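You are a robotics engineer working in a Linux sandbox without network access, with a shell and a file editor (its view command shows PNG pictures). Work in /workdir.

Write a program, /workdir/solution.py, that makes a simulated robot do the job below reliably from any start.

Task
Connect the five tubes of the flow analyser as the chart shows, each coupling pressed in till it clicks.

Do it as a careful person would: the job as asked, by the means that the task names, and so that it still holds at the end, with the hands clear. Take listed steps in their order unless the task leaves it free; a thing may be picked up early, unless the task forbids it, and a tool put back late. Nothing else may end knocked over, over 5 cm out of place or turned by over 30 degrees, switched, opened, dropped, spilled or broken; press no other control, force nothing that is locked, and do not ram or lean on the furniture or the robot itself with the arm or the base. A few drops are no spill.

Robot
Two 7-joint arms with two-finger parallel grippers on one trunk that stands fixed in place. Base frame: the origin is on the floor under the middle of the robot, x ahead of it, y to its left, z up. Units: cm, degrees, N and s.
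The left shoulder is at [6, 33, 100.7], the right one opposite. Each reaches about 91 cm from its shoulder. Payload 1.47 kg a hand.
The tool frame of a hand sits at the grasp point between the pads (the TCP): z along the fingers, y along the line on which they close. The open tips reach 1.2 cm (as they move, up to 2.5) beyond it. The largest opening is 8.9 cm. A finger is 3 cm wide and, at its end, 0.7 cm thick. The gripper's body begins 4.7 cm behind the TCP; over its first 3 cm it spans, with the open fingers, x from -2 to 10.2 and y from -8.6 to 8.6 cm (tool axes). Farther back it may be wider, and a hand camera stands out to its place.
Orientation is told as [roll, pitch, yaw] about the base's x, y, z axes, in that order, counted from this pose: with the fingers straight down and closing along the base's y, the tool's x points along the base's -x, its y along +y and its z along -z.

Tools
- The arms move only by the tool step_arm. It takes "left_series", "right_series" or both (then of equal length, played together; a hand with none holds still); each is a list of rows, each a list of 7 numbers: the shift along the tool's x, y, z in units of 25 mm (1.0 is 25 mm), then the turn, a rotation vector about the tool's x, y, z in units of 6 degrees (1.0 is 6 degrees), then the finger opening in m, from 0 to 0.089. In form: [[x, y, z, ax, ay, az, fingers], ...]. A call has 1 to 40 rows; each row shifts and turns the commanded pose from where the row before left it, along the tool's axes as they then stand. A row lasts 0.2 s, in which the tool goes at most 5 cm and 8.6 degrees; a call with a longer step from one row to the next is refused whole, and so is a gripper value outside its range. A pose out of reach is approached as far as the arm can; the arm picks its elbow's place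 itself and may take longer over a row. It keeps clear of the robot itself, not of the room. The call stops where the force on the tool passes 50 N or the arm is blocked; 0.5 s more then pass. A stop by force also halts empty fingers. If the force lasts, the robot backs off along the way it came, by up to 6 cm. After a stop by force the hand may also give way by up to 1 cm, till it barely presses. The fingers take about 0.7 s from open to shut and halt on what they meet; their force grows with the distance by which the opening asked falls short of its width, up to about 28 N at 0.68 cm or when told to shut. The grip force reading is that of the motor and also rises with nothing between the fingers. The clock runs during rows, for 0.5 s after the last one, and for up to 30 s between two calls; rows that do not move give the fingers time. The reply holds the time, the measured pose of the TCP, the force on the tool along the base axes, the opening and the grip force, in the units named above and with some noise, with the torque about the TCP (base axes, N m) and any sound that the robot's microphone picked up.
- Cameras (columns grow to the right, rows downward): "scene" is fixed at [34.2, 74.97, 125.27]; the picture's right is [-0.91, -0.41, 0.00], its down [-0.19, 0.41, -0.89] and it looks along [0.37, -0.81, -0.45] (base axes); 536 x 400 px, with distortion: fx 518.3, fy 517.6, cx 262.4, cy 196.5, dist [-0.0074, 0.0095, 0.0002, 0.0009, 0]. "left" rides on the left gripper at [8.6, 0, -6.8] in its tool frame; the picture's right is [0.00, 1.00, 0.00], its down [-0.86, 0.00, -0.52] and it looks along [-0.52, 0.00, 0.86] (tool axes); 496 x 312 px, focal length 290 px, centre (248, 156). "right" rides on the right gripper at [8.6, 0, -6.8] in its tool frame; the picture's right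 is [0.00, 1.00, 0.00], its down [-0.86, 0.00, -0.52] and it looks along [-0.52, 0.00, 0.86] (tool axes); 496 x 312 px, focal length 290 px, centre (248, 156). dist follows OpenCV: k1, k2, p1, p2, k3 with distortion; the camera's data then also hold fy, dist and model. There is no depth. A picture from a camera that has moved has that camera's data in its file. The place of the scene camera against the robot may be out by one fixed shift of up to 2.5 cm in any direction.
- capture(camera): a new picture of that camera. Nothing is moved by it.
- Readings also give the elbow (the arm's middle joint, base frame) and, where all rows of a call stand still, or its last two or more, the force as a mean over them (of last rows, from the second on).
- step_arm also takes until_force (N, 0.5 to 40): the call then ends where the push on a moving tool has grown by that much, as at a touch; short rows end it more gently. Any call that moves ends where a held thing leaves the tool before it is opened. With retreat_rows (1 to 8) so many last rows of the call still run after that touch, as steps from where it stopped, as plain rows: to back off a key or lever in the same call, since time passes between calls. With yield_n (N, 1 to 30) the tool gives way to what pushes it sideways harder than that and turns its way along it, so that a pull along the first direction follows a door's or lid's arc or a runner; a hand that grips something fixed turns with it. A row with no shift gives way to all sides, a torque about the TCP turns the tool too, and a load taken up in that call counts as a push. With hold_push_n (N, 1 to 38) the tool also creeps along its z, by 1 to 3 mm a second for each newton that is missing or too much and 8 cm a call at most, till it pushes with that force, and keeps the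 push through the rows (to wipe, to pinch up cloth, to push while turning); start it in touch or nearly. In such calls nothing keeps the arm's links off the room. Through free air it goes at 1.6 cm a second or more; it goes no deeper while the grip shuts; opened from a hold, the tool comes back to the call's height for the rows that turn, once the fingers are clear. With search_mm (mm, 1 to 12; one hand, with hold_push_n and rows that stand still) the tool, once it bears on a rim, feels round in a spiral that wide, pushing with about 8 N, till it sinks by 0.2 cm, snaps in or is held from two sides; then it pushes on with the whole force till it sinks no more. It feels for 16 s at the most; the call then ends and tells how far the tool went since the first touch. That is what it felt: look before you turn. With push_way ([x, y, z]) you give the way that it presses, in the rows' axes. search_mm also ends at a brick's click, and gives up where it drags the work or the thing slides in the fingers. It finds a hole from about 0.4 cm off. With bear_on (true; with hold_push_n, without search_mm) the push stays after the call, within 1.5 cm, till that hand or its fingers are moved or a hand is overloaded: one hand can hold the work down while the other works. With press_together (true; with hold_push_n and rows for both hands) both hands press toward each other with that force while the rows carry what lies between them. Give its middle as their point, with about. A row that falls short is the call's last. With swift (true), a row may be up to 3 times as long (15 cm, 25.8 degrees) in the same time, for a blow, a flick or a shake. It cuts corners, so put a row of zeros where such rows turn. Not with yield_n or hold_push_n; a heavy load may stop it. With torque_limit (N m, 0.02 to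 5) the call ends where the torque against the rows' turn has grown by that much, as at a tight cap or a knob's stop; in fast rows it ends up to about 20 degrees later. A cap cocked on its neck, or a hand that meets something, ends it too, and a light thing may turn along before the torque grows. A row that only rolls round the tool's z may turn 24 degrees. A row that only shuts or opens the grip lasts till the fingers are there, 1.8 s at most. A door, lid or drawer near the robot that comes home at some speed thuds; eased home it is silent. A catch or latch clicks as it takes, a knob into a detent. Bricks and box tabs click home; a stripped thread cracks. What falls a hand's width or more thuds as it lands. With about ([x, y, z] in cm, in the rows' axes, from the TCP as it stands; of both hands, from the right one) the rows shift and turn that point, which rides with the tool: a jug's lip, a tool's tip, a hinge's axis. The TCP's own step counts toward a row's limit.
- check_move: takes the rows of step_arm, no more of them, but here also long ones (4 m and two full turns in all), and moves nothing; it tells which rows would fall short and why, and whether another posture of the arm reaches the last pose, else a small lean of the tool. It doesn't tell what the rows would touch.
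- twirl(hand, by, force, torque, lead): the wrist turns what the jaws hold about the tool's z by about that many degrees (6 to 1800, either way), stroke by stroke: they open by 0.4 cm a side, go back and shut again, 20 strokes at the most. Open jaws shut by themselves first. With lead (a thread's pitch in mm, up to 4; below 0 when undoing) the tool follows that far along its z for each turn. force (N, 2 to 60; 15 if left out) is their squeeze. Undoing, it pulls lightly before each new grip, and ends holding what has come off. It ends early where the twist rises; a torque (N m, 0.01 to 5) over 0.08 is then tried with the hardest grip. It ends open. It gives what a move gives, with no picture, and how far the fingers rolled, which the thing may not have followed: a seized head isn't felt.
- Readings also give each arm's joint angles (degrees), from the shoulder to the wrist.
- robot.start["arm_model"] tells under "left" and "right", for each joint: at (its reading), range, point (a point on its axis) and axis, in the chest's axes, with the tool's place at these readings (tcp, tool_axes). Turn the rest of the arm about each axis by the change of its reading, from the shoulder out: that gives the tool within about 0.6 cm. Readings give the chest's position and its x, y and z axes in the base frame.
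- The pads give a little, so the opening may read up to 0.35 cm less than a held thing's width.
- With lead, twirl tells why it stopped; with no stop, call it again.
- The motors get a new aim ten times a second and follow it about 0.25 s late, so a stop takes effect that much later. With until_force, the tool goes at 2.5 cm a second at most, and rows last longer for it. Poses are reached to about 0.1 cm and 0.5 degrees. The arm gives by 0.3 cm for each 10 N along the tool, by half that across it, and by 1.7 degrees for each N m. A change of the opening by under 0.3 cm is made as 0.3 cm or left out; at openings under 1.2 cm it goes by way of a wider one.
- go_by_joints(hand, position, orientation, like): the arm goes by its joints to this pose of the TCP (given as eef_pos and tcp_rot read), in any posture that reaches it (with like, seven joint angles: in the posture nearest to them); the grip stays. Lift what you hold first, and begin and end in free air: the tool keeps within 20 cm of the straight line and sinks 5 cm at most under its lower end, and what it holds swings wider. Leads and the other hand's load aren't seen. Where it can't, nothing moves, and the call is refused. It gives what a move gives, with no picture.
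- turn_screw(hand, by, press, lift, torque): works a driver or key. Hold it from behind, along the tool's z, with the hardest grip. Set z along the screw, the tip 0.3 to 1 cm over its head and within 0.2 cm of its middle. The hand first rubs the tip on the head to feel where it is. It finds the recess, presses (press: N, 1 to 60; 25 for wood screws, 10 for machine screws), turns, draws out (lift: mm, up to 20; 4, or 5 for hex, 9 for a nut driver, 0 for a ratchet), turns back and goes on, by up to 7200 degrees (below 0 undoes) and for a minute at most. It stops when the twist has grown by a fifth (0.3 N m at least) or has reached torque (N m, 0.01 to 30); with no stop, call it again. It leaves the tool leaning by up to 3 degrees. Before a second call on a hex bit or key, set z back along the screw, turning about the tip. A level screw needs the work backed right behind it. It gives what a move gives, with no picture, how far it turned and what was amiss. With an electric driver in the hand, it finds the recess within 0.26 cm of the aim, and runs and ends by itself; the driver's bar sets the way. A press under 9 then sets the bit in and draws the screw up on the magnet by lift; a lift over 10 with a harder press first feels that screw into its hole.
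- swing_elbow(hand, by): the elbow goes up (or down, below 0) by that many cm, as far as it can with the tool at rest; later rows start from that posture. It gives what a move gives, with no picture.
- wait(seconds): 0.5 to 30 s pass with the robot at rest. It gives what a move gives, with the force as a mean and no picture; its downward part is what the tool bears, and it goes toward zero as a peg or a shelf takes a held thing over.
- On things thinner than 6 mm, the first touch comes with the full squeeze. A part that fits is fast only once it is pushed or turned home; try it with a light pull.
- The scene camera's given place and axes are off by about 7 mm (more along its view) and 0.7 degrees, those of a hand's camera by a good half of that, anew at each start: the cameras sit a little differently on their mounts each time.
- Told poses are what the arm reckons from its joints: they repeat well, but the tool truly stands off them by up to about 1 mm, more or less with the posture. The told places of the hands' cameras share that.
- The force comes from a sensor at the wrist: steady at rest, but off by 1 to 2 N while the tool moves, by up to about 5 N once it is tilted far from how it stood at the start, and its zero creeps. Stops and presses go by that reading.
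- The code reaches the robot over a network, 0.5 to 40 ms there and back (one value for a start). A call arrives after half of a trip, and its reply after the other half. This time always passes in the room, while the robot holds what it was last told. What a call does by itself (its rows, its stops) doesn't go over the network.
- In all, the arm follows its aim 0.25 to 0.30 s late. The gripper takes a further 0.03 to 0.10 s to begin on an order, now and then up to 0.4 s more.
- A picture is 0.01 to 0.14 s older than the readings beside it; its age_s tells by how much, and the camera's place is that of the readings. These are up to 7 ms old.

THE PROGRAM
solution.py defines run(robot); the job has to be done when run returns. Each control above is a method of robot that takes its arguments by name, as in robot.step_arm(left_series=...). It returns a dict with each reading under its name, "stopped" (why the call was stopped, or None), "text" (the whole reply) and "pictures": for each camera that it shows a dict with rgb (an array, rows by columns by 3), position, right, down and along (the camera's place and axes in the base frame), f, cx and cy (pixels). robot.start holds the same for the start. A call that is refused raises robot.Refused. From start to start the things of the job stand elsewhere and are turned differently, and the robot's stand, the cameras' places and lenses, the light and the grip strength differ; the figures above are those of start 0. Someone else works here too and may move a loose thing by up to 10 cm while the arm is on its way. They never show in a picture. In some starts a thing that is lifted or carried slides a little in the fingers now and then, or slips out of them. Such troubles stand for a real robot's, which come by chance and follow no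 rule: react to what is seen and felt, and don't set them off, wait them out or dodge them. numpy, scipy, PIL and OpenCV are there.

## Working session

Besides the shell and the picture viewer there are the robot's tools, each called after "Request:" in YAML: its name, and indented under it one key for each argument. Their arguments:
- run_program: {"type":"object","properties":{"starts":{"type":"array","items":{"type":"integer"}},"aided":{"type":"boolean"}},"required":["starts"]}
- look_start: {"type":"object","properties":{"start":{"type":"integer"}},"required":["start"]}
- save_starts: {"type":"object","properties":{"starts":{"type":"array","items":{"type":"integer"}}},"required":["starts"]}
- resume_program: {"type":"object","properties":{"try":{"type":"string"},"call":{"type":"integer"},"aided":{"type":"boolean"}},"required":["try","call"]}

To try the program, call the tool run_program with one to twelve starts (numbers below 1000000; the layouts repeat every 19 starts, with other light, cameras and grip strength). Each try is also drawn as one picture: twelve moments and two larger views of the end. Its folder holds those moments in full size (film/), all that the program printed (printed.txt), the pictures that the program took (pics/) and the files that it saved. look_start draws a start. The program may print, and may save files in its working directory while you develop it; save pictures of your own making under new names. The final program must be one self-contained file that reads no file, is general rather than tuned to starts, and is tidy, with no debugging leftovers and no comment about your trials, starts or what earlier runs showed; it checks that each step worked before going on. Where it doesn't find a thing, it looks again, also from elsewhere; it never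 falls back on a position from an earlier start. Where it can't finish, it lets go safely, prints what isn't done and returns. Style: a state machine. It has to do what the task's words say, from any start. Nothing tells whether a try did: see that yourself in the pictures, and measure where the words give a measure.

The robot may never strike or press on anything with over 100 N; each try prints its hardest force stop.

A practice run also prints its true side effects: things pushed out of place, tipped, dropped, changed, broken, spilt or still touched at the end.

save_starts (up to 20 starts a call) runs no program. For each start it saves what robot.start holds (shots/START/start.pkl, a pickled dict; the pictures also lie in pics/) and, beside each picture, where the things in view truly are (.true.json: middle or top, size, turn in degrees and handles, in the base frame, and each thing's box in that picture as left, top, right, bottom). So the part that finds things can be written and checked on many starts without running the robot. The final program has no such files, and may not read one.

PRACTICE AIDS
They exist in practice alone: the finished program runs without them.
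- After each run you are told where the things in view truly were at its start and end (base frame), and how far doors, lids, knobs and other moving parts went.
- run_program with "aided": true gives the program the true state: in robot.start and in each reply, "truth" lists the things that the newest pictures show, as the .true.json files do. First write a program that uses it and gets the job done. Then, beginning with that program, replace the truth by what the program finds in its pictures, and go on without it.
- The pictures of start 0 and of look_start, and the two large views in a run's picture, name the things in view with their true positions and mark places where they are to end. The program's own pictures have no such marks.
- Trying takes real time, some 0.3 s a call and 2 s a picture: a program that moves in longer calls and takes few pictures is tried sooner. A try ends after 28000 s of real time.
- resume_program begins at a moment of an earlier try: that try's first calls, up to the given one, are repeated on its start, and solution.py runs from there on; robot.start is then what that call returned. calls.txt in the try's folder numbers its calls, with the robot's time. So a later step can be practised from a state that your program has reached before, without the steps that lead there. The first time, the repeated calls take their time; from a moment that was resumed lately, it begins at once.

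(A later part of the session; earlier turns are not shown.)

```bash
cd /workdir && sed -n 405,883p src/60_job.py
```

```text
        self.coupling, self.rounds, self.tried_grips, self.given_up = None, 0, [], []
        return self.inspect

    # ---- states: taking a hanging coupling

    def inspect(self):
        """Both hands look at the hanging coupling that is to be taken next."""
        rig, hold, hand = self.rig, self.hold, OTHER[self.hold.hand]
        self.note_loose_things()
        rig.shut(hand)
        tool, fresh = rig.pose(hold.hand), self.coupling is None
        guess = target = hold.hanging(tool, hold.ends[0]) if fresh else self.coupling[0]
        leeway = 8 + 0.45 * hold.ends[0][1]
        span, far = np.minimum(leeway, [16, 16, 22]), 25 + 0.27 * hold.ends[0][1]
        self.views, found = [], None
        for attempt, rise in enumerate((0, 7, -7, 12, 0, 0)):
            self.views += filter(None, [rig.look_round(hand, target, far if fresh and not found else 21, self.views)])
            if attempt == 0:
                continue
            if attempt == 1:
                self.views.insert(0, rig.look(hold.hand))
            if attempt == 3:
                del self.views[1:2]  # The coupling may still have been swinging in the first view.
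            seen = find_couplings(self.views, hold.colour, guess - span, guess + span)
            seen = [f for f in seen if norm(f[0][0] - hold.place(tool)) > 3.3 and norm(f[0][0] - guess) < leeway]
            seen = [f for f in seen if all(norm(f[0][0] - place) > 2.5 for place in self.given_up)]
            found = min(seen, key=lambda f: norm(f[0][0] - guess) - 6 * f[2], default=None)
            coupling, sureness, support = found or ((guess + rise * UP, None), 0, 0)
            target = coupling[0]
            if support > (2.4 if attempt < 5 else 1.9) and (attempt > 3 or sureness > 1) and attempt > fresh:
                if fresh:
                    hold.ends.sort(key=lambda end: norm(hold.hanging(tool, end) - target))
                self.coupling, self.given_up = coupling, []
                return self.trace
        self.check_hold()
        if self.spare_end:
            return self.change_ends
        raise Setback(f"no {hold.colour} coupling is seen hanging from the {hold.hand} hand")

    def trace(self):
        """Traces the tube round the hanging coupling, so that the hand can keep clear of it."""
        self.trace_lifted(self.views)
        return self.screen if self.rider and self.screenings < 4 else self.present

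    def strand(self, nearest, farthest):
        """The traced points of the lifted tube within these distances of the hanging coupling, but for those in the hand."""
        points = self.lifted.points
        distance, held = norm(points - self.coupling[0]), self.hold.place(self.rig.pose(self.hold.hand))
        return points[(distance > nearest) & (distance < farthest) & (norm(points - held) > 2)]

    def change_ends(self):
        """Turns to the other end of a pinched tube."""
        self.hold.ends.reverse()
        self.given_up = [self.coupling[0]] if self.coupling else []
        self.coupling, self.rounds, self.tried_grips, self.spare_end = None, 0, [], False
        return self.inspect

    def seat_cost(self, hand, q):
        """A cost for each posture in which the hand seats a coupling and leaves it; infinite without room for that."""
        rig, arm = self.rig, self.rig.arms[hand]
        back, made = arm.follow(q, backed(arm.forward(q)[:2], 6), 2)
        gap, back_gap = (rig.room_gaps(hand, posture, self.NARROW_GAPE).min(axis=1) for posture in (q, back[:, -1]))
        link_gap = np.minimum(rig.link_gap(hand, q), rig.link_gap(hand, back[:, -1]))
        cost = 4 * arm.strain(q) + 4 * np.maximum(0, 0.5 - gap) + np.maximum(0, 4 - link_gap)
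        cost += np.interp(q[:, 5], [-0.3, 0.35], [2, 0]) + np.interp(q[:, 3], [0.75, 1.2], [7, 0])
        return np.where(made & (gap > 0.1) & (back_gap > 1) & (link_gap > 1.8), cost, np.inf)

    def spigot_cost(self, hand, number, ways):
        """A cost for seating a coupling with its spigot heading these ways.

        It is high if the tube leaves over an open port, or has to turn back past the coupling to get to its other end.
        """
        near = [other - number for other in range(len(PORTS)) if other not in self.seated and 0 < abs(other - number) < 3]
        cost = 0.6 * np.sin(ways) ** 2 + 1 - np.cos(ways) + 2 * np.maximum(0, SIDE[hand] * np.sin(ways)) ** 2
        return cost + sum(4 / step ** 2 * np.maximum(0, -np.sign(step) * np.sin(ways)) ** 6 for step in near)

    def grip_cost(self, slants, turns):
        """A cost for each grip on the hanging coupling: high if its tube gets into the fingers, or if one like it has failed."""
        gaps = finger_gap(seen_from(grip_pose(self.coupling, slants, turns), self.strand(2.6, 8)), self.WIDE_GAPE)
        cost = np.interp(np.sort(np.insert(gaps, [0, 0], 9, axis=1))[:, 1], [-0.5, 0.2, 1.2], [10, 3, 0])
        return cost + sum(3 * np.exp(-8 * (slants - slant) ** 2) * (np.cos(turns - turn) > 0) for slant, turn in self.tried_grips)

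    def seatings(self):
        """The grips with which the free hand can serve its port: slants, turns, ways of the spigot, and costs."""
        hand, count = OTHER[self.hold.hand], 24
        number = self.port_of(self.hold.colour, hand)
        slants, ways = np.meshgrid(np.linspace(-0.45, 1.05, 16), np.arange(count) * 2 * np.pi / count, indexing="ij")
        seats = grip_pose(upright(self.port(number), -SEATED_DEPTH, ways.ravel()), slants.ravel(), 0.0)
        q, index = self.rig.arms[hand].postures(*seats)
        cost = np.full(ways.size, np.inf)
        if len(q):
            np.minimum.at(cost, index, self.seat_cost(hand, q))
        cost = cost.reshape(ways.shape) + np.interp(slants, *self.SLANT_COST)
        turns, slants = np.repeat([0, np.pi], len(cost)), np.tile(slants[:, 0], 2)
        cost = np.vstack([cost, np.roll(cost, count // 2, axis=1)]) + self.spigot_cost(hand, number, ways[0])
        cost += self.grip_cost(slants, turns)[:, None]
        fit = np.flatnonzero(cost.min(axis=1) < cost.min() + 7)
        if not len(fit):
            raise Setback(f"the {hand} hand has no room at port {number + 1}")
        return np.column_stack([slants, turns, ways[0, cost.argmin(axis=1)], cost.min(axis=1)])[fit]

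    def takes(self, couplings, holder, seatings, strand):
        """For each hanging coupling, posture of the holding arm and seating, ways to take it clear of this strand.

        Gives their costs, and for each the index of its coupling, the posture that it begins in, the slant and the turn.
        """
        rig, hold, hand = self.rig, self.hold, OTHER[self.hold.hand]
        arm, (slants, turns, ways, cost) = rig.arms[hand], seatings.T
        skews = np.clip(self.random.normal(0, 0.12, len(turns)), -0.25, 0.25)
        grips = grip_pose(couplings, slants, turns + skews)
        q, index = arm.postures(*grips)
        if not len(q):
            return np.array([np.inf]), [0], q, slants, turns
        cost = (cost + 2 * np.abs(skews) + 0.4 * arm.awkwardness(*grips))[index]
        slants, turns, ways, couplings = slants[index], (turns + skews)[index], ways[index], pick(couplings, index)
        back, out = arm.follow(q, backed(pick(grips, index), self.STAND_OFF), 2)
        way = np.concatenate([q[:, None], back, arm.plainer(back[:, -1])[:, None]], axis=1)
        cost += 4 * arm.strain(way).max(axis=1) + np.abs(way[:, -1] - way[:, -2]).max(axis=1)

        tools = pick(rig.arms[hold.hand].forward(holder), index)
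        spigots = couplings[0] + 2.5 * couplings[1][:, :, 0]
        tube = hold.strands(tools)
        tube[:, :10] = np.linspace(spigots, hold.joint(tools, hold.ends[0]), 10, axis=1)
        centres, radii = rig.balls(hold.hand, holder)
        room, apart, untouched = np.min([[rig.room.gaps(*balls).min(axis=1), gap_between(balls, (centres[index], radii)),
                                          np.minimum(gap_between(balls, (tube, np.zeros(tube.shape[1]))), rig.loops_gap(balls))]
                                         for k in range(4) for balls in [rig.balls(hand, way[:, k], self.WIDE_GAPE)]], axis=0)
        cost += np.maximum(0, 4 - room) + np.maximum(0, 4 - apart) + 2 * np.maximum(0, 1.5 - untouched)
        for points in tube[:, 10:], strand:
            ahead = finger_gap(seen_from(pick(grips, index), points), self.WIDE_GAPE).min(axis=1, initial=9)
            cost += np.interp(ahead, [-1, 1.5], [5, 0])
        if hold.load:
            hover = grip_pose(upright(self.port(self.port_of(hold.colour, hand)), self.HOVER, ways), slants, turns)
            forth, over = arm.follow(q, hover, 6, arm.rolls_to(q, hover[1]))
            cost += np.where(over, 0.4 * np.abs(forth[:, -1] - q).max(axis=1), 4)
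        cost[~(out & Arm.plain(way[:, -1]) & (room > 1.6) & (apart > 1.6))] = np.inf
        return cost, index, way[:, -1], slants, turns

    def presentation(self, seatings):
        """The best move of the holding hand that lets the other take the coupling: cost, goal, roll, coupling's pose."""
        rig, hold, hand, count = self.rig, self.hold, OTHER[self.hold.hand], 20000
        tool, seatings, length = rig.pose(hold.hand), self.random.choice(seatings, count), hold.ends[0][1]
        poses, rolls = self.holding_poses(hold, self.exchange_places(hold, count), np.interp(length, [8, 16], [1.4, 1.15]))
        hung = hold.swung(self.coupling, tool, poses)
        costs = self.exposure(hold, poses, hung[0]) + 0.2 * np.abs(rolls) + 0.04 * norm(poses[0] - tool[0])
        costs += np.interp(length, [8, 16], [0.6, 2.5]) * norm(poses[1][:, 2] - tool[1][2])
        grips = grip_pose(hung, seatings[:, 0], seatings[:, 1])
        rough = costs + seatings[:, 3] + rig.arms[hold.hand].awkwardness(*poses) + rig.arms[hand].awkwardness(*backed(grips, 6))
        rough += np.interp(norm(backed(poses, 20)[0] - backed(grips, 20)[0]), [15, 27], [12, 0])
        fit = np.argsort(rough)[:600]
        way, cost = rig.glides(hold.hand, pick(poses, fit), rolls[fit], count=10, alone=False)
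        best = np.argsort(cost + rough[fit])[:300]
        fit, way, cost = fit[best], way[best], cost[best] + costs[fit[best]]
        taking, index, *_ = self.takes(pick(hung, fit), way[:, -1], seatings[fit], np.zeros((0, 3)))
        total = taking + cost[index]
        choice = fit[index[total.argmin()]]
        return total.min(), pick(poses, choice), rolls[choice], pick(hung, choice)

    def present(self):
        """Leaves the coupling as it hangs if the free hand can take it well, and else turns and moves it."""
        rig, hold, count = self.rig, self.hold, 150
        self.check_hold()
        self.rounds += 1
        seatings = self.seatings()
        copies = np.tile(self.coupling[0], (count, 1)), np.tile(self.coupling[1], (count, 1, 1))
        cost, _, postures, slants, turns = self.takes(copies, rig.joints(hold.hand, count), self.random.choice(seatings, count),
                                                      self.strand(8, 25))
        stay = cost.min() + self.exposure(hold, rig.pose(hold.hand), self.coupling[0])
        self.grips = [(postures[i], slants[i], turns[i]) for i in np.argsort(cost)[:5] if cost[i] < np.inf]
        if stay < 4 + 2.5 * self.rounds and self.rounds < 7:
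            return self.take
        move, goal, roll, coupling = self.presentation(seatings) if self.rounds < 6 else (np.inf,) * 4
        if self.spare_end and (min(stay, move) > self.HARD_TAKE or self.rounds > 3):
            return self.change_ends
        if stay < move + 2 and self.rounds < 7:
            return self.take
        if move == np.inf:
            raise Setback(f"the {hold.colour} coupling can't be brought where it can be taken")
        self.make_way(goal, roll)
        self.move_hold(goal, roll)
        self.coupling = coupling
        return self.inspect

    def make_way(self, goal, roll):
        """Parks the free hand if it is near the way that the holding hand or its tube will go."""
        rig, hold = self.rig, self.hold
        way, _ = rig.arms[hold.hand].follow(rig.joints(hold.hand), goal, 10, roll)
        other, tube = rig.balls(OTHER[hold.hand]), hold.strands(rig.arms[hold.hand].forward(way[0]))
        gaps = gap_between(rig.balls(hold.hand, way[0]), other), gap_between((tube, np.full(tube.shape[1], 3.0)), other)
        if np.min(gaps) < 4:
            rig.park(OTHER[hold.hand])
        if rig.glides(hold.hand, pick(goal, None), roll, count=10)[1][0] == np.inf:
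            raise Setback(f"the {hold.hand} hand has no room to turn the {hold.colour} tube")

    def take(self):
        """The free hand takes the hanging coupling by its top end."""
        rig, hold, hand = self.rig, self.hold, OTHER[self.hold.hand]
        self.note_loose_things()
        rig.fingers(hand, self.WIDE_GAPE)
        grip = next((grip for posture, *grip in self.grips if rig.travel(hand, posture)), None)
        if grip is None:
            self.rounds += 1
            return self.inspect
        self.tried_grips.append(grip)
        planned = self.coupling
        if not rig.glide({hand: backed(grip_pose(planned, *grip), self.STAND_OFF)}):
            return self.try_again
        for distance, manner in ((5.0, {"step": 1.6}), (0.0, {"step": 1.0, "until_force": 5})):
            self.views.append(rig.look(hand))
            coupling, shares = fit_body(self.views, hold.colour, self.coupling, [0.7, 0.7, 0.7, 0.2, 0.2], slack=6.0)
            turned, _ = oriented(self.views, hold.colour, coupling)
            if shares[-1] < 0.45 or norm(turn_between(planned[1], turned[1])) > 0.85:
                return self.try_again
            self.coupling = between(coupling, turned, 0.5)
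            if not rig.glide({hand: backed(grip_pose(self.coupling, *grip), distance)}, **manner):
                return self.try_again
        rig.fingers(hand, 0)
        if not 1.3 < rig.width(hand) < 1.65:
            return self.try_again
        self.load, self.coupling, self.rounds = Load(hand, hold.colour, rig.pose(hand), self.coupling), None, 0
        return self.carry if hold.load else self.hand_over

    def try_again(self):
        """Draws back from a coupling that wasn't taken well, to look at it afresh."""
        self.rig.let_go(OTHER[self.hold.hand], self.WIDE_GAPE)
        self.check_hold()
        self.coupling = None
        self.rounds += 1
        return self.inspect

    def escort(self, way, anchor, tether, lead=UP):
        """A move of the holding hand that keeps it near the anchor while the other arm goes this way: cost, goal, roll.

        lead is the way in which the tube should be led off from the anchor.
        """
        rig, hold, count = self.rig, self.hold, 900
        rise = self.random.uniform(-0.1, 1.3, (count, 1))
        ways = np.cos(rise) * heading(self.random.uniform(-np.pi, np.pi, count)) + np.sin(rise) * UP
        places = anchor + ways * tether * self.random.uniform(0.7, 1.0, (count, 1))
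        poses, rolls = self.holding_poses(hold, places)
        mine, cost = rig.glides(hold.hand, poses, rolls, len(way), alone=False)
        others = [rig.balls(self.load.hand, q[None], self.NARROW_GAPE) for q in way]
        apart = np.min([gap_between(rig.balls(hold.hand, q), other) for q, other in zip(mine.swapaxes(0, 1), others)], axis=0)
        tube = np.linspace(anchor, places, 12, axis=1)[:, 3:]
        cost += 1.5 * np.maximum(0, 5 - apart) + np.maximum(0, 2 - gap_between((tube, np.zeros(9)), others[-1]))
        cost += 0.6 * np.abs(rolls) + 0.3 * np.maximum(0, -8 - self.analyser.to_local(places)[:, 0])
        cost += np.interp(ways @ lead, [-0.7, -0.3, 0.1], [7, 3, 0])
        loaded = rig.arms[self.load.hand].forward(np.vstack([rig.joints(self.load.hand), way]))[:2]
        holding = rig.arms[hold.hand].forward(np.insert(mine, 0, rig.joints(hold.hand), axis=1))[:2]
        cost += snagging(loaded, hold.place(holding)) + snagging(holding, self.load.hold().place(loaded))
        cost[apart < 1.2] = np.inf
        return cost.min(), pick(poses, cost.argmin()), rolls[cost.argmin()]

    def move_both(self, goals, rolls):
        """Moves the loaded hand and the one that has the tube's other end, slowly; and back, if something holds them."""
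        rig, hand, shares = self.rig, self.load.hand, np.linspace(0, 1, 30)
        starts = {h: rig.pose(h) for h in goals}
        arrived = rig.glide(goals, rolls, until_force=self.GUARD + 2)
        if rig.state["stopped"]:
            pos, frame = rig.pose(hand)
            way = [between(starts[hand], goals[hand], share, rolls[hand]) for share in shares]
            share = shares[np.argmin([norm(pose[0] - pos) + 10 * norm(turn_between(pose[1], frame)) for pose in way])]
            rig.glide(starts, {h: -share * roll for h, roll in rolls.items()}, until_force=2 * self.GUARD)
        self.check_load()
        return arrived

    def check_load(self):
        if self.rig.width(self.load.hand) < 1.2:
            raise Setback(f"the {self.load.colour} coupling slipped out of the {self.load.hand} hand")

    def hand_over(self):
        """The pinching hand lets go, so that the tube hangs from the coupling that was taken; a low one is raised first."""
        rig, old, new = self.rig, self.hold, self.load.hold()
        tether = norm(old.place(rig.pose(old.hand)) - new.place(rig.pose(new.hand))) - 4.5
        if tether > 8 and (plan := self.dangling(new, alone=False)):
            way, goal, roll = plan
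            cost, aside, twist = self.escort(way, new.place(goal), tether)
            if cost < np.inf:
                self.move_both({new.hand: goal, old.hand: aside}, {new.hand: roll, old.hand: twist})
        self.hold, self.load, self.spare_end = new, None, False
        rig.let_go(old.hand, 2.5)
        self.note_loose_things()
        rig.park(old.hand)
        return self.dangle

    # ---- states: plugging

    def approaches(self, start, ways):
        """Straight moves from the postures start that bring the load over its port, with its spigot heading these ways.

        Gives their goals, their rolls, the postures on the way and down into the port, and their costs.
        """
        rig, load, hand = self.rig, self.load, self.load.hand
        number = self.port_of(load.colour, hand)
        above, seats = (load.tool(upright(self.port(number), height, ways)) for height in (self.HOVER, -SEATED_DEPTH))
        rolls = rig.arms[hand].rolls_to(start, above[1])
        way, cost = rig.glides(hand, above, rolls, count=10, alone=not self.hold, start=start)
        down, made = rig.arms[hand].follow(way[:, -1], seats, 1)
        cost += self.seat_cost(hand, down[:, 0]) + self.spigot_cost(hand, number, ways) + 0.3 * np.abs(rolls)
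        return above, rolls, np.concatenate([way, down], axis=1), np.where(made, cost, np.inf)

    def carry(self):
        """Brings the coupling upright over its port, while the other hand, if it has the other end, keeps near."""
        rig, hand, ways = self.rig, self.load.hand, np.linspace(-np.pi, np.pi, 48, endpoint=False)
        above, twists, way, cost = self.approaches(rig.joints(hand, len(ways)), ways)
        cost += sum(7 * np.maximum(0, np.cos(ways - tried)) ** 3 for tried in self.tried_ways)
        port, plans = self.seated_middle(self.port_of(self.load.colour, hand)), []
        while len(plans) < 8 and cost.min() + 2 < min((plan[0] for plan in plans), default=np.inf):
            i = cost.argmin()
            goals, rolls, total = {hand: pick(above, i)}, {hand: twists[i]}, cost[i]
            if self.hold:
                extra, goals[self.hold.hand], rolls[self.hold.hand] = self.escort(way[i], port, self.TETHER, heading(ways[i]))
                total += extra
            plans.append((total, ways[i], goals, rolls))
            cost[np.cos(ways - ways[i]) > 0.93] = np.inf
        total, chosen, goals, rolls = min(plans, key=lambda plan: plan[0], default=(np.inf,) * 4)
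        if total == np.inf:
            return self.ease
        if self.move_both(goals, rolls) if self.hold else rig.glide(goals, rolls, step=1.6, turn=0.1, eased=True):
            self.check_load()
            side_by_side = np.ptp(self.chart[self.load.colour]) == 1
            return self.lay_loop if not self.hold and (side_by_side or self.presses) else self.plug
        self.tried_ways.append(chosen)
        if len(self.tried_ways) - self.presses > 3:
            raise Setback(f"the {hand} hand is held back on every way to its port")
        return self.carry if self.hold else self.ease

    def ease(self):
        """Brings the arms that have the tube into easier postures, from which there is a way to the port."""
        rig, own = self.rig, self.load.hold()
        self.rounds += 1
        if self.rounds > 4:
            raise Setback(f"the {own.hand} hand has no way to port {self.port_of(own.colour, own.hand) + 1}")
        rig.loose = rig.loops
        for hold, other in [(self.hold, own), (own, self.hold)] if self.hold else [(own, None)]:
            hand, arm, place = hold.hand, rig.arms[hold.hand], hold.place(rig.pose(hold.hand))
            anchor = other.place(rig.pose(other.hand)) if other else self.seated_middle(self.port_of(own.colour, OTHER[hand]))
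            leash, places = max(self.TETHER + 2, norm(place - anchor)), place + self.random.normal(0, 6, (1200, 3))
            places = places[norm(places - anchor) < leash - 2][:300]
            q, index = arm.postures(*self.holding_poses(hold, places, 0.9)[0])
            cost = 4 * arm.strain(q) + 0.3 * np.abs(q[:, 4:7:2]).sum(axis=1) + norm(q - rig.joints(hand))
            if hold is own:
                cost += np.minimum(20, self.approaches(q, self.random.uniform(-np.pi, np.pi, len(q)))[3])
            fit = np.flatnonzero((rig.gaps(hand, q).min(axis=1) > rig.MARGIN) & Arm.plain(q))
            any(rig.travel(hand, q[i], anchor, leash + 1) for i in fit[np.argsort(cost[fit])][:8])
        self.check_load()
        return self.carry

    def lay_loop(self):
        """Draws the tube out from its plugged end and comes back, so that its slack lies beside the ports, not on them."""
        rig, load, hand, count = self.rig, self.load, self.load.hand, 200
        start, plugged = rig.pose(hand), self.seated_middle(self.port_of(load.colour, OTHER[hand]))
        middle, frame = load.coupling(start)
        shifts = self.random.normal(0, 1, (count, 3)) * self.random.uniform(0, 7, (count, 1))
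        reaches = shifts + (np.copysign(17, frame[0, 0]), -2 * SIDE[hand], 13)
        goals = start[0] + plugged + reaches - middle, np.tile(start[1], (count, 1, 1))
        cost = np.where(norm(reaches) < self.TETHER + 2, rig.glides(hand, goals)[1] + 0.6 * norm(shifts), np.inf)
        if cost.min() < np.inf:
            rig.glide({hand: pick(goals, cost.argmin())}, until_force=5)
            rig.glide({hand: start}, step=1.2, eased=True)
            self.check_load()
        return self.plug

    def touch_down(self, place, way, depth):
        """Lowers the load's pin at this place till it touches, or is this deep. Tells whether it came near freely."""
        rig, load = self.rig, self.load
        near, low = (pick(load.tool(upright(place, height, way)), 0) for height in (0.9, -depth))
        free = rig.glide({load.hand: near}, step=0.6, until_force=5)
        if free:
            rig.glide({load.hand: low}, step=0.25, until_force=3)
        return free

    def clear_port(self, port, way, loops):
        """Runs the pin round the port, just over the panel, to push aside any tube that lies there."""
        rig, hand = self.rig, self.load.hand
        start = max(self.random.uniform(-np.pi, np.pi, 6),
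                    key=lambda angle: min([1.5] + [loop.distance(port + self.SWEEP * heading(angle)) for loop in loops]))
        circle = self.SWEEP * heading(start + np.linspace(0, 2.7 * np.pi, 24))
        if self.touch_down(port + circle[0], way, 0.4):
            pos, frame = rig.pose(hand)
            rig.play({hand: [(pos, frame)] + [(pos + 0.08 * UP + point - circle[0], frame) for point in circle]}, until_force=5)

    def plug(self):
        """Sets the pin on the port, feels it in, and presses till it clicks."""
        rig, load, hand = self.rig, self.load, self.load.hand
        number, view = self.port_of(load.colour, hand), rig.look(hand)
        load.measure(view, self.random, pressed=False)
        port, way = self.port(number) + self.analyser.offset(view), bearing(load.coupling(view.tool)[1][None, :, 0])
        loops = [tube for colour, tube in self.tubes.items() if not self.open_ports(colour)]
        if self.presses or any(loop.distance(port) < 1.15 for loop in loops):
            self.clear_port(port, way, loops)
        if self.touch_down(port, way, SEATED_DEPTH):
            clicked = rig.heard("snap")
            rig.still_rows(hand, 6, hold_push_n=self.PUSHES[self.presses], search_mm=6 + self.presses,
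                           push_way=(-UP @ rig.pose(hand)[1]).tolist(), about=load.middle.tolist())
            if clicked or rig.heard("snap"):
                print(f"The {load.colour} coupling has clicked into port {number + 1}.")
                self.note_seated(number, load.colour)
                return self.leave
        print(f"The {load.colour} coupling hasn't clicked into port {number + 1}.")
        self.presses += 1
        self.tried_ways.append(way[0])
        return self.back_off

    def back_off(self):
        """Lifts a coupling that hasn't clicked, to come at the port anew with its tube lying another way."""
        rig, load, hand = self.rig, self.load, self.load.hand
        self.check_load()
        pos, frame = rig.pose(hand)
        rig.glide({hand: (pos + (self.HOVER + 1) * UP, frame)}, step=0.5, until_force=20)
        load.measure(rig.look(hand), self.random, pressed=True)
        if abs(load.frame[0, 2]) > 0.92:
            raise Setback(f"the {load.colour} coupling has turned too far in the {hand} hand")
        if self.presses == len(self.PUSHES):
            raise Setback(f"the {load.colour} coupling doesn't go in")
        self.rounds = 0
        return self.carry

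    def leave(self):
        """Lets the plugged coupling go; and makes room for the other hand, if that has one still."""
        rig, hand = self.rig, self.load.hand
        self.load, self.tried_ways, self.presses = None, [], 0
        rig.fingers(hand, self.NARROW_GAPE)
        rig.glide({hand: backed(rig.pose(hand), 3)}, step=0.8, until_force=5)
        rig.let_go(hand, self.NARROW_GAPE, 12)
        if not self.hold:
            return self.survey
        self.check_hold()
        self.note_loose_things()
        rig.park(hand)
        self.load, self.hold, self.rounds = self.hold.load, None, 0
        return self.carry

    # ---- states: ending, well or badly

    def convey(self, hold, place):
        """Moves the holding hand near this place by the analyser, feeling its way. Tells whether it got there."""
        rig, hand, count = self.rig, hold.hand, 600
        shifts = self.random.normal(0, 1, (count, 3)) * self.random.uniform(0, 9, (count, 1))
        poses, rolls = self.holding_poses(hold, self.analyser.to_base(place + shifts))
        cost = rig.glides(hand, poses, rolls)[1] + 0.6 * norm(shifts) + 0.7 * np.abs(rolls)
        best = cost.argmin()
        return cost[best] < np.inf and rig.glide({hand: pick(poses, best)}, {hand: rolls[best]}, until_force=self.GUARD)

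    def lay_down(self, hold):
        """Lays the tube on the hand's own side of the table, from front to back; or lowers it where it is held back."""
        lane, height = 36 * SIDE[hold.hand], self.analyser.to_local(hold.place(self.rig.pose(hold.hand)))[2]
        length = Hold.SAG * hold.longest
        places = (1, lane, max(height, length) + 4), (1, lane, length - 4), (19, lane, -2.5)
        if len(self.open_ports(hold.colour)) < 2 or not all(self.convey(hold, place) for place in places):
            u, v, _ = self.analyser.to_local(hold.place(self.rig.pose(hold.hand)))
            self.convey(hold, (max(u, 3), v, -2.5))

    def recover(self):
        """Puts down whatever is held, and takes stock afresh."""
        rig, holds = self.rig, [hold for hold in (self.load and self.load.hold(), self.hold) if hold]
        self.load = self.hold = self.coupling = None
        self.tried_ways, self.presses, self.look_further = [], 0, True
        last = next((hold for hold in holds[::-1] if rig.width(hold.hand) > 0.12), None)
        for hold in sorted(holds, key=lambda hold: hold is last):
            if hold is last:
                self.lay_down(hold)
            rig.empty(hold.hand)
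        if self.setbacks > self.MOST_SETBACKS + 2:
            return None
        if self.setbacks > self.MOST_SETBACKS or rig.state["t"] > self.MOST_SECONDS:
            return self.finish
        return self.survey if self.chart else self.find_analyser

    def finish(self):
        undone = [c for c in COLOURS if not self.chart or self.open_ports(c)]
        print(f"Not done: tubes not fully connected: {', '.join(undone)}." if undone else "All five tubes are connected.")
        for hand in HANDS:
            self.rig.park(hand)
        return None


def run(robot):
    Job(robot).run()
```

```bash
cd /workdir && cat src/30_rig.py
```

```text
# ---------------------------------------------------------------- moving

class Rig:
    """The robot: its readings, and moves that are checked against the room, the other arm and loose things."""

    MARGIN, LEAST_MARGIN = 3.5, 1.5
    # A start and a stop spread over one swing of a hanging tube leave it at rest.
    EASING = np.array([0.1, 0.2, 0.2, 0.2, 0.2, 0.1])

    def __init__(self, robot):
        self.robot, self.state = robot, robot.start
        chest = np.array(self.state["chest position"])
        self.arms = {h: Arm(self.state["arm_model"][h], chest, self.state["chest axes"]) for h in HANDS}
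        self.asked = {h: min(8.9, self.width(h)) for h in HANDS}
        self.cameras = {h: Camera(h) for h in HANDS}
        self.random = np.random.default_rng(0)
        self.room = Room()
        self.room.put("trunk", [-20, -13, -100], [11, 13, 25], chest)
        self.loops = self.loose = np.zeros((0, 4))

    def pose(self, hand):
        return np.array(self.state[hand + "_eef_pos"]), frame_from_angles(self.state[hand + "_tcp_rot"])

    def joints(self, hand, count=1):
        return np.tile(np.radians(self.state[hand + "_joint angles"]), (count, 1))

    def width(self, hand):
        return self.state[hand + "_gripper_width"]

    def heard(self, sound):
        return sound in str(self.state.get("heard"))

    def balls(self, hand, q=None, opening=None):
        return self.arms[hand].balls(self.joints(hand) if q is None else q, self.asked[hand] if opening is None else opening)

    def room_gaps(self, hand, q, opening=None):
        return self.room.gaps(*self.balls(hand, q, opening))

    def link_gap(self, hand, q):
        """For each posture, the room that the arm has behind its hand."""
        centres, radii = self.balls(hand, q)
        count = len(Arm.LINK_RADII)
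        return self.room.gaps(centres[:, :count], radii[:count]).min(axis=1)

    def loops_gap(self, balls):
        return gap_between(balls, (self.loops[:, :3], self.loops[:, 3]))

    def gaps(self, hand, q):
        """For each posture, its distance from each box of the room, from the other arm and, last, from loose things."""
        balls = self.balls(hand, q)
        return np.column_stack([self.room.gaps(*balls), gap_between(balls, self.balls(OTHER[hand])),
                                gap_between(balls, (self.loose[:, :3], self.loose[:, 3])) + 2])

    def look(self, hand):
        picture = self.robot.capture(camera=hand)["pictures"][hand]
        return View(picture, self.cameras[hand], self.pose(hand), self.width(hand))

    def still_rows(self, hand, count, **options):
        self.state = self.robot.step_arm(**{hand + "_series": [[0] * 6 + [self.asked[hand] / 100]] * count}, **options)

    def fingers(self, hand, opening):
        if opening != self.asked[hand]:
            self.asked[hand] = opening
            self.still_rows(hand, 2)

    def shut(self, hand):
        """Shuts a hand that should be empty; if something is between its fingers, draws back from that first."""
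        for _ in range(3):
            self.fingers(hand, 0)
            if self.width(hand) < 0.12:
                break
            self.empty(hand)

    def let_go(self, hand, opening, distance=9.0):
        """Opens the hand and draws it clear; if a tube holds it back, it goes back and tries another way."""
        self.fingers(hand, opening)
        start = self.pose(hand)
        for attempt in range(4):
            if self.withdraw(hand, distance, 0.3 * attempt):
                break
            self.glide({hand: between(start, self.pose(hand), 0.4)}, step=1.0, until_force=5)
        if not Arm.plain(self.joints(hand))[0]:
            self.tip_down(hand, 1.2)

    def empty(self, hand):
        """Lets go, and then opens wide with the fingers down, so that nothing stays hanging on them."""
        self.let_go(hand, 3.5)
        self.fingers(hand, 7)
        self.tip_down(hand, 0.3)

    def glide(self, goals, rolls=None, step=3.0, turn=0.13, eased=False, **options):
        """Moves the hands in straight lines to their goals, in steps of this size. Tells whether they got there."""
        starts, rolls = {h: self.pose(h) for h in goals}, {**dict.fromkeys(HANDS, 0.0), **(rolls or {})}
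        spans = [max(norm(goal[0] - starts[h][0]) / step,
                     (norm(turn_between(starts[h][1], goal[1] @ about(UP, -rolls[h]))) + abs(rolls[h])) / turn)
                 for h, goal in goals.items()]
        count, done = max(1, int(np.ceil(max(spans)))), 0.0
        for steps in np.array_split(np.full(count, 1 / count), (count + 34) // 35):
            shares = done + np.cumsum([0, *np.convolve(steps, self.EASING if eased else 1)])
            done = shares[-1]
            if not self.play({h: [between(starts[h], goal, share, rolls[h]) for share in shares] for h, goal in goals.items()},
                             **options):
                return False
        return all(self.is_at(h, goal) for h, goal in goals.items())

    def play(self, ways, **options):
        """Moves each hand from the first of its poses through the others. Tells whether nothing stopped it."""
        series = {}
        for hand, poses in ways.items():
            pos, frame = map(np.array, zip(*poses))
            to_tool = np.swapaxes(frame[:-1], 1, 2)
            shift = apply(to_tool, np.diff(pos, axis=0)) / 2.5
            spin = apply(to_tool, turn_between(frame[:-1], frame[1:])) / np.radians(6)
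            series[hand + "_series"] = np.insert(np.hstack([shift, spin]), 6, self.asked[hand] / 100, axis=1).tolist()
        self.state = self.robot.step_arm(**series, **options)
        return not (self.state["stopped"] or "out of reach" in self.state["text"])

    def is_at(self, hand, goal):
        pos, frame = self.pose(hand)
        return norm(pos - goal[0]) < 0.7 and norm(turn_between(frame, goal[1])) < 0.06

    def glides(self, hand, goals, roll=0.0, count=8, alone=True, start=None):
        """The postures along straight moves to these goals, from here or from the postures start, and a cost for each.

        The cost is infinite if the way isn't clear. The other arm counts only if this one moves alone.
        """
        arm = self.arms[hand]
        way, made = arm.follow(self.joints(hand, len(goals[0])) if start is None else start, goals, count, roll)
        cost, heeded = np.full(len(made), np.inf), np.s_[:, :-1 if alone else -2]
        if made.any():
            now = self.gaps(hand, self.joints(hand))[heeded]
            gaps = self.gaps(hand, way[made].reshape(-1, 7))[heeded].reshape(made.sum(), count, -1)
            clear = (gaps > np.minimum(self.LEAST_MARGIN, now - 0.3)).all(axis=(1, 2))
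            strain = arm.strain(way[made])
            tight = np.maximum(0, self.MARGIN - gaps[:, count // 2:].min(axis=(1, 2)))
            cost[made] = np.where(clear, 4 * strain[:, -1] + 2 * strain.max(axis=1) + tight, np.inf)
        return way, cost

    def withdraw(self, hand, distance, veer):
        """Draws the hand back by up to this distance, along its fingers or veering off them. Tells whether nothing held it."""
        pos, frame = self.pose(hand)
        aside = heading(np.array(self.random.uniform(-np.pi, np.pi)))
        wanted = distance * frame @ unit(veer * aside - UP)
        shifts = (wanted + self.random.normal(0, 0.2 * distance, (60, 3))) * self.random.uniform(0.3, 1, (60, 1))
        shifts[0], rolls = wanted, self.random.normal(0, veer, 60)
        goals = pos + shifts, frame @ about(UP, rolls)
        cost = self.glides(hand, goals, rolls, count=4)[1] + norm(shifts - wanted)
        if cost.min() == np.inf:
            return True
        self.glide({hand: pick(goals, cost.argmin())}, step=0.5, turn=0.05, until_force=4)
        return not self.state["stopped"]

    def tip_down(self, hand, most):
        """Tips the fingers to within this angle of straight down, and so that the wrist isn't bent back."""
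        pos, frame = self.pose(hand)
        shifts = self.random.normal(0, 3, (100, 3))
        goals = tipped_down((pos + shifts, np.tile(frame, (100, 1, 1))), self.random.uniform(0.3, most, 100))
        way, cost = self.glides(hand, goals, count=5)
        cost += 0.3 * norm(shifts) + 20 * ~Arm.plain(way[:, -1])
        if cost.min() < np.inf:
            self.glide({hand: pick(goals, cost.argmin())})

    def reach(self, hand, pos, frame, cost):
        """Takes the hand through free air to the best of these poses. Tells whether it could."""
        q, index = self.arms[hand].postures(pos, frame)
        gap = self.gaps(hand, q).min(axis=1)
        total = cost[index] + 4 * self.arms[hand].strain(q) + 0.4 * norm(q - self.joints(hand))
        total += 0.3 * np.maximum(0, self.MARGIN + 4 - gap)
        fit = (gap > self.MARGIN) & Arm.plain(q)
        return any(self.travel(hand, q[i]) for i in [i for i in np.argsort(total) if fit[i]][:6])

    def line_up(self, hand, poses, distance, rate):
        """Takes the hand to this distance behind the best of these poses. Gives the index of that pose, or None.

        rate gives the costs of postures, from them and from the index of the pose that each reaches.
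        """
        arm = self.arms[hand]
        q, index = arm.postures(*poses)
        if not len(q):
            return None
        way, made = arm.follow(q, backed(pick(poses, index), distance), 2)
        fit = made & Arm.plain(way[:, -1]) & (self.gaps(hand, way[:, -1]).min(axis=1) > self.LEAST_MARGIN)
        cost = np.where(fit, rate(q, index), np.inf)
        return next((index[i] for i in np.argsort(cost)[:5] if cost[i] < np.inf and self.travel(hand, way[i, -1])), None)

    def route(self, hand, goal, anchor, leash):
        """Postures that lead to the goal clear of everything, with the tool within leash of the anchor; or None."""
        arm, start = self.arms[hand], self.joints(hand)[0]
        needed = np.minimum(self.MARGIN, self.gaps(hand, np.array([start, goal])).min(axis=0) - 0.15)

        def clear(a, b):
            way = np.linspace(a, b, 3 + int(np.abs(b - a) @ [14, 14, 10, 10, 6, 6, 3]))
            return norm(arm.forward(way)[0] - anchor).max() < leash and (self.gaps(hand, way) > needed).all()

        if clear(start, goal):
            return [goal]
        ahead, behind = [], []
        for spread in (0.15, 0.3, 0.5, 0.8):
            vias = start + self.random.uniform(0, 1, (150, 1)) * (goal - start)
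            vias = np.clip(vias + self.random.normal(0, spread, vias.shape), arm.low + 0.1, arm.high - 0.1)
            vias = vias[(self.gaps(hand, vias) > needed + 1).all(axis=1) & Arm.plain(vias)]
            vias = vias[norm(arm.forward(vias)[0] - anchor) < leash]
            for via in sorted(vias, key=lambda v: norm(v - start) + norm(v - goal))[:50]:
                first, second = clear(start, via), clear(via, goal)
                if first and second:
                    return [via, goal]
                ahead += [via] * int(first)
                behind += [via] * int(second)
        pairs = sorted(itertools.product(ahead, behind), key=lambda pair: norm(pair[0] - pair[1]))
        return next(([a, b, goal] for a, b in pairs[:100] if clear(a, b)), None)

    def travel(self, hand, goal, anchor=0.0, leash=np.inf):
        """Takes the arm to this posture by its joints. Tells whether there was a way."""
        way = self.route(hand, goal, anchor, leash)
        return way is not None and all(self.swing(hand, q) for q in way)

    def swing(self, hand, goal, depth=0):
        """One straight move of the joints, halved where the tool would sweep too wide or the robot declines."""
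        start = self.joints(hand)[0]
        pos, frame, _, _ = self.arms[hand].forward(np.linspace(start, goal, 13))
        sag = min(pos[0, 2], pos[-1, 2]) - pos[:, 2].min()
        if depth == 3 or (segment_distance(pos, pos[0], pos[-1]).max() < 12 and sag < 3):
            try:
                self.state = self.robot.go_by_joints(hand=hand, position=pos[-1].tolist(), like=np.degrees(goal).tolist(),
                                                     orientation=angles_from_frame(frame[-1]).tolist())
            except self.robot.Refused:
                if depth == 3:
                    return False
            else:
                if self.state["stopped"]:
                    raise Setback(f"the {hand} arm was stopped on its way")
                return True
        return all(self.swing(hand, q, depth + 1) for q in ((start + goal) / 2, goal))

    def look_from(self, hand, eye, target, scatter=4.0):
        """A view of the target from near this eye, or None."""
        count = 120
        shifts = self.random.normal(0, scatter, (count, 3)) * self.random.uniform(0, 1.5, (count, 1))
        swings = self.random.normal(0, 0.4, count)
        poses = camera_pose(eye + shifts, target, heading(swings) + 0.3 * UP)
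        return self.look(hand) if self.reach(hand, *poses, norm(shifts) / 2 + np.abs(swings)) else None

    def look_round(self, hand, target, distance, earlier):
        """A view of the target from this distance and from another side than the earlier views, or None."""
        count = 200
        rise = self.random.uniform(0.05, 0.9, count)[:, None]
        sides = bearing(self.arms[hand].shoulder - target) + self.random.uniform(-1.1, 1.1, count)
        ways = np.cos(rise) * heading(sides) + np.sin(rise) * UP
        eyes = target + distance * ways
        cost = np.zeros(count)
        before = [unit(view.eye - target) for view in earlier]
        for way in before:
            cost += 25 * np.maximum(0, 0.6 - norm(ways - way))
        if len(before) > 1:
            cost += 10 * np.maximum(0, 0.3 - np.abs(ways @ unit(np.cross(*before[-2:]))))
        centres, radii = self.balls(OTHER[hand])
        sight = np.linspace(target + 4 * ways, eyes, 10, axis=1)
        cost += 3 * np.maximum(0, 3 - gap_between((sight, np.zeros(10)), (centres[0], radii)))
        past_fingers = 0.25 * self.random.choice([-1, 1], (count, 1)) * heading(sides + np.pi / 2) - 0.05 * UP
        return self.look(hand) if self.reach(hand, *camera_pose(eyes, target + distance * past_fingers, UP), cost) else None

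    def park(self, hand):
        """Takes the hand out of the way, high up beside the robot's chest."""
        home = self.arms[hand].shoulder + [36, -4 * SIDE[hand], 10]
        if norm(self.pose(hand)[0] - home) > 8:
            shifts = self.random.normal(0, 3, (60, 3))
            frames = frame_from(self.random.normal(0, 0.2, (60, 3)) + [0.7, 0, -0.7], UP)
            if not self.reach(hand, home + shifts, frames, norm(shifts) / 2):
                raise Setback(f"the {hand} hand can't get out of the way")
```

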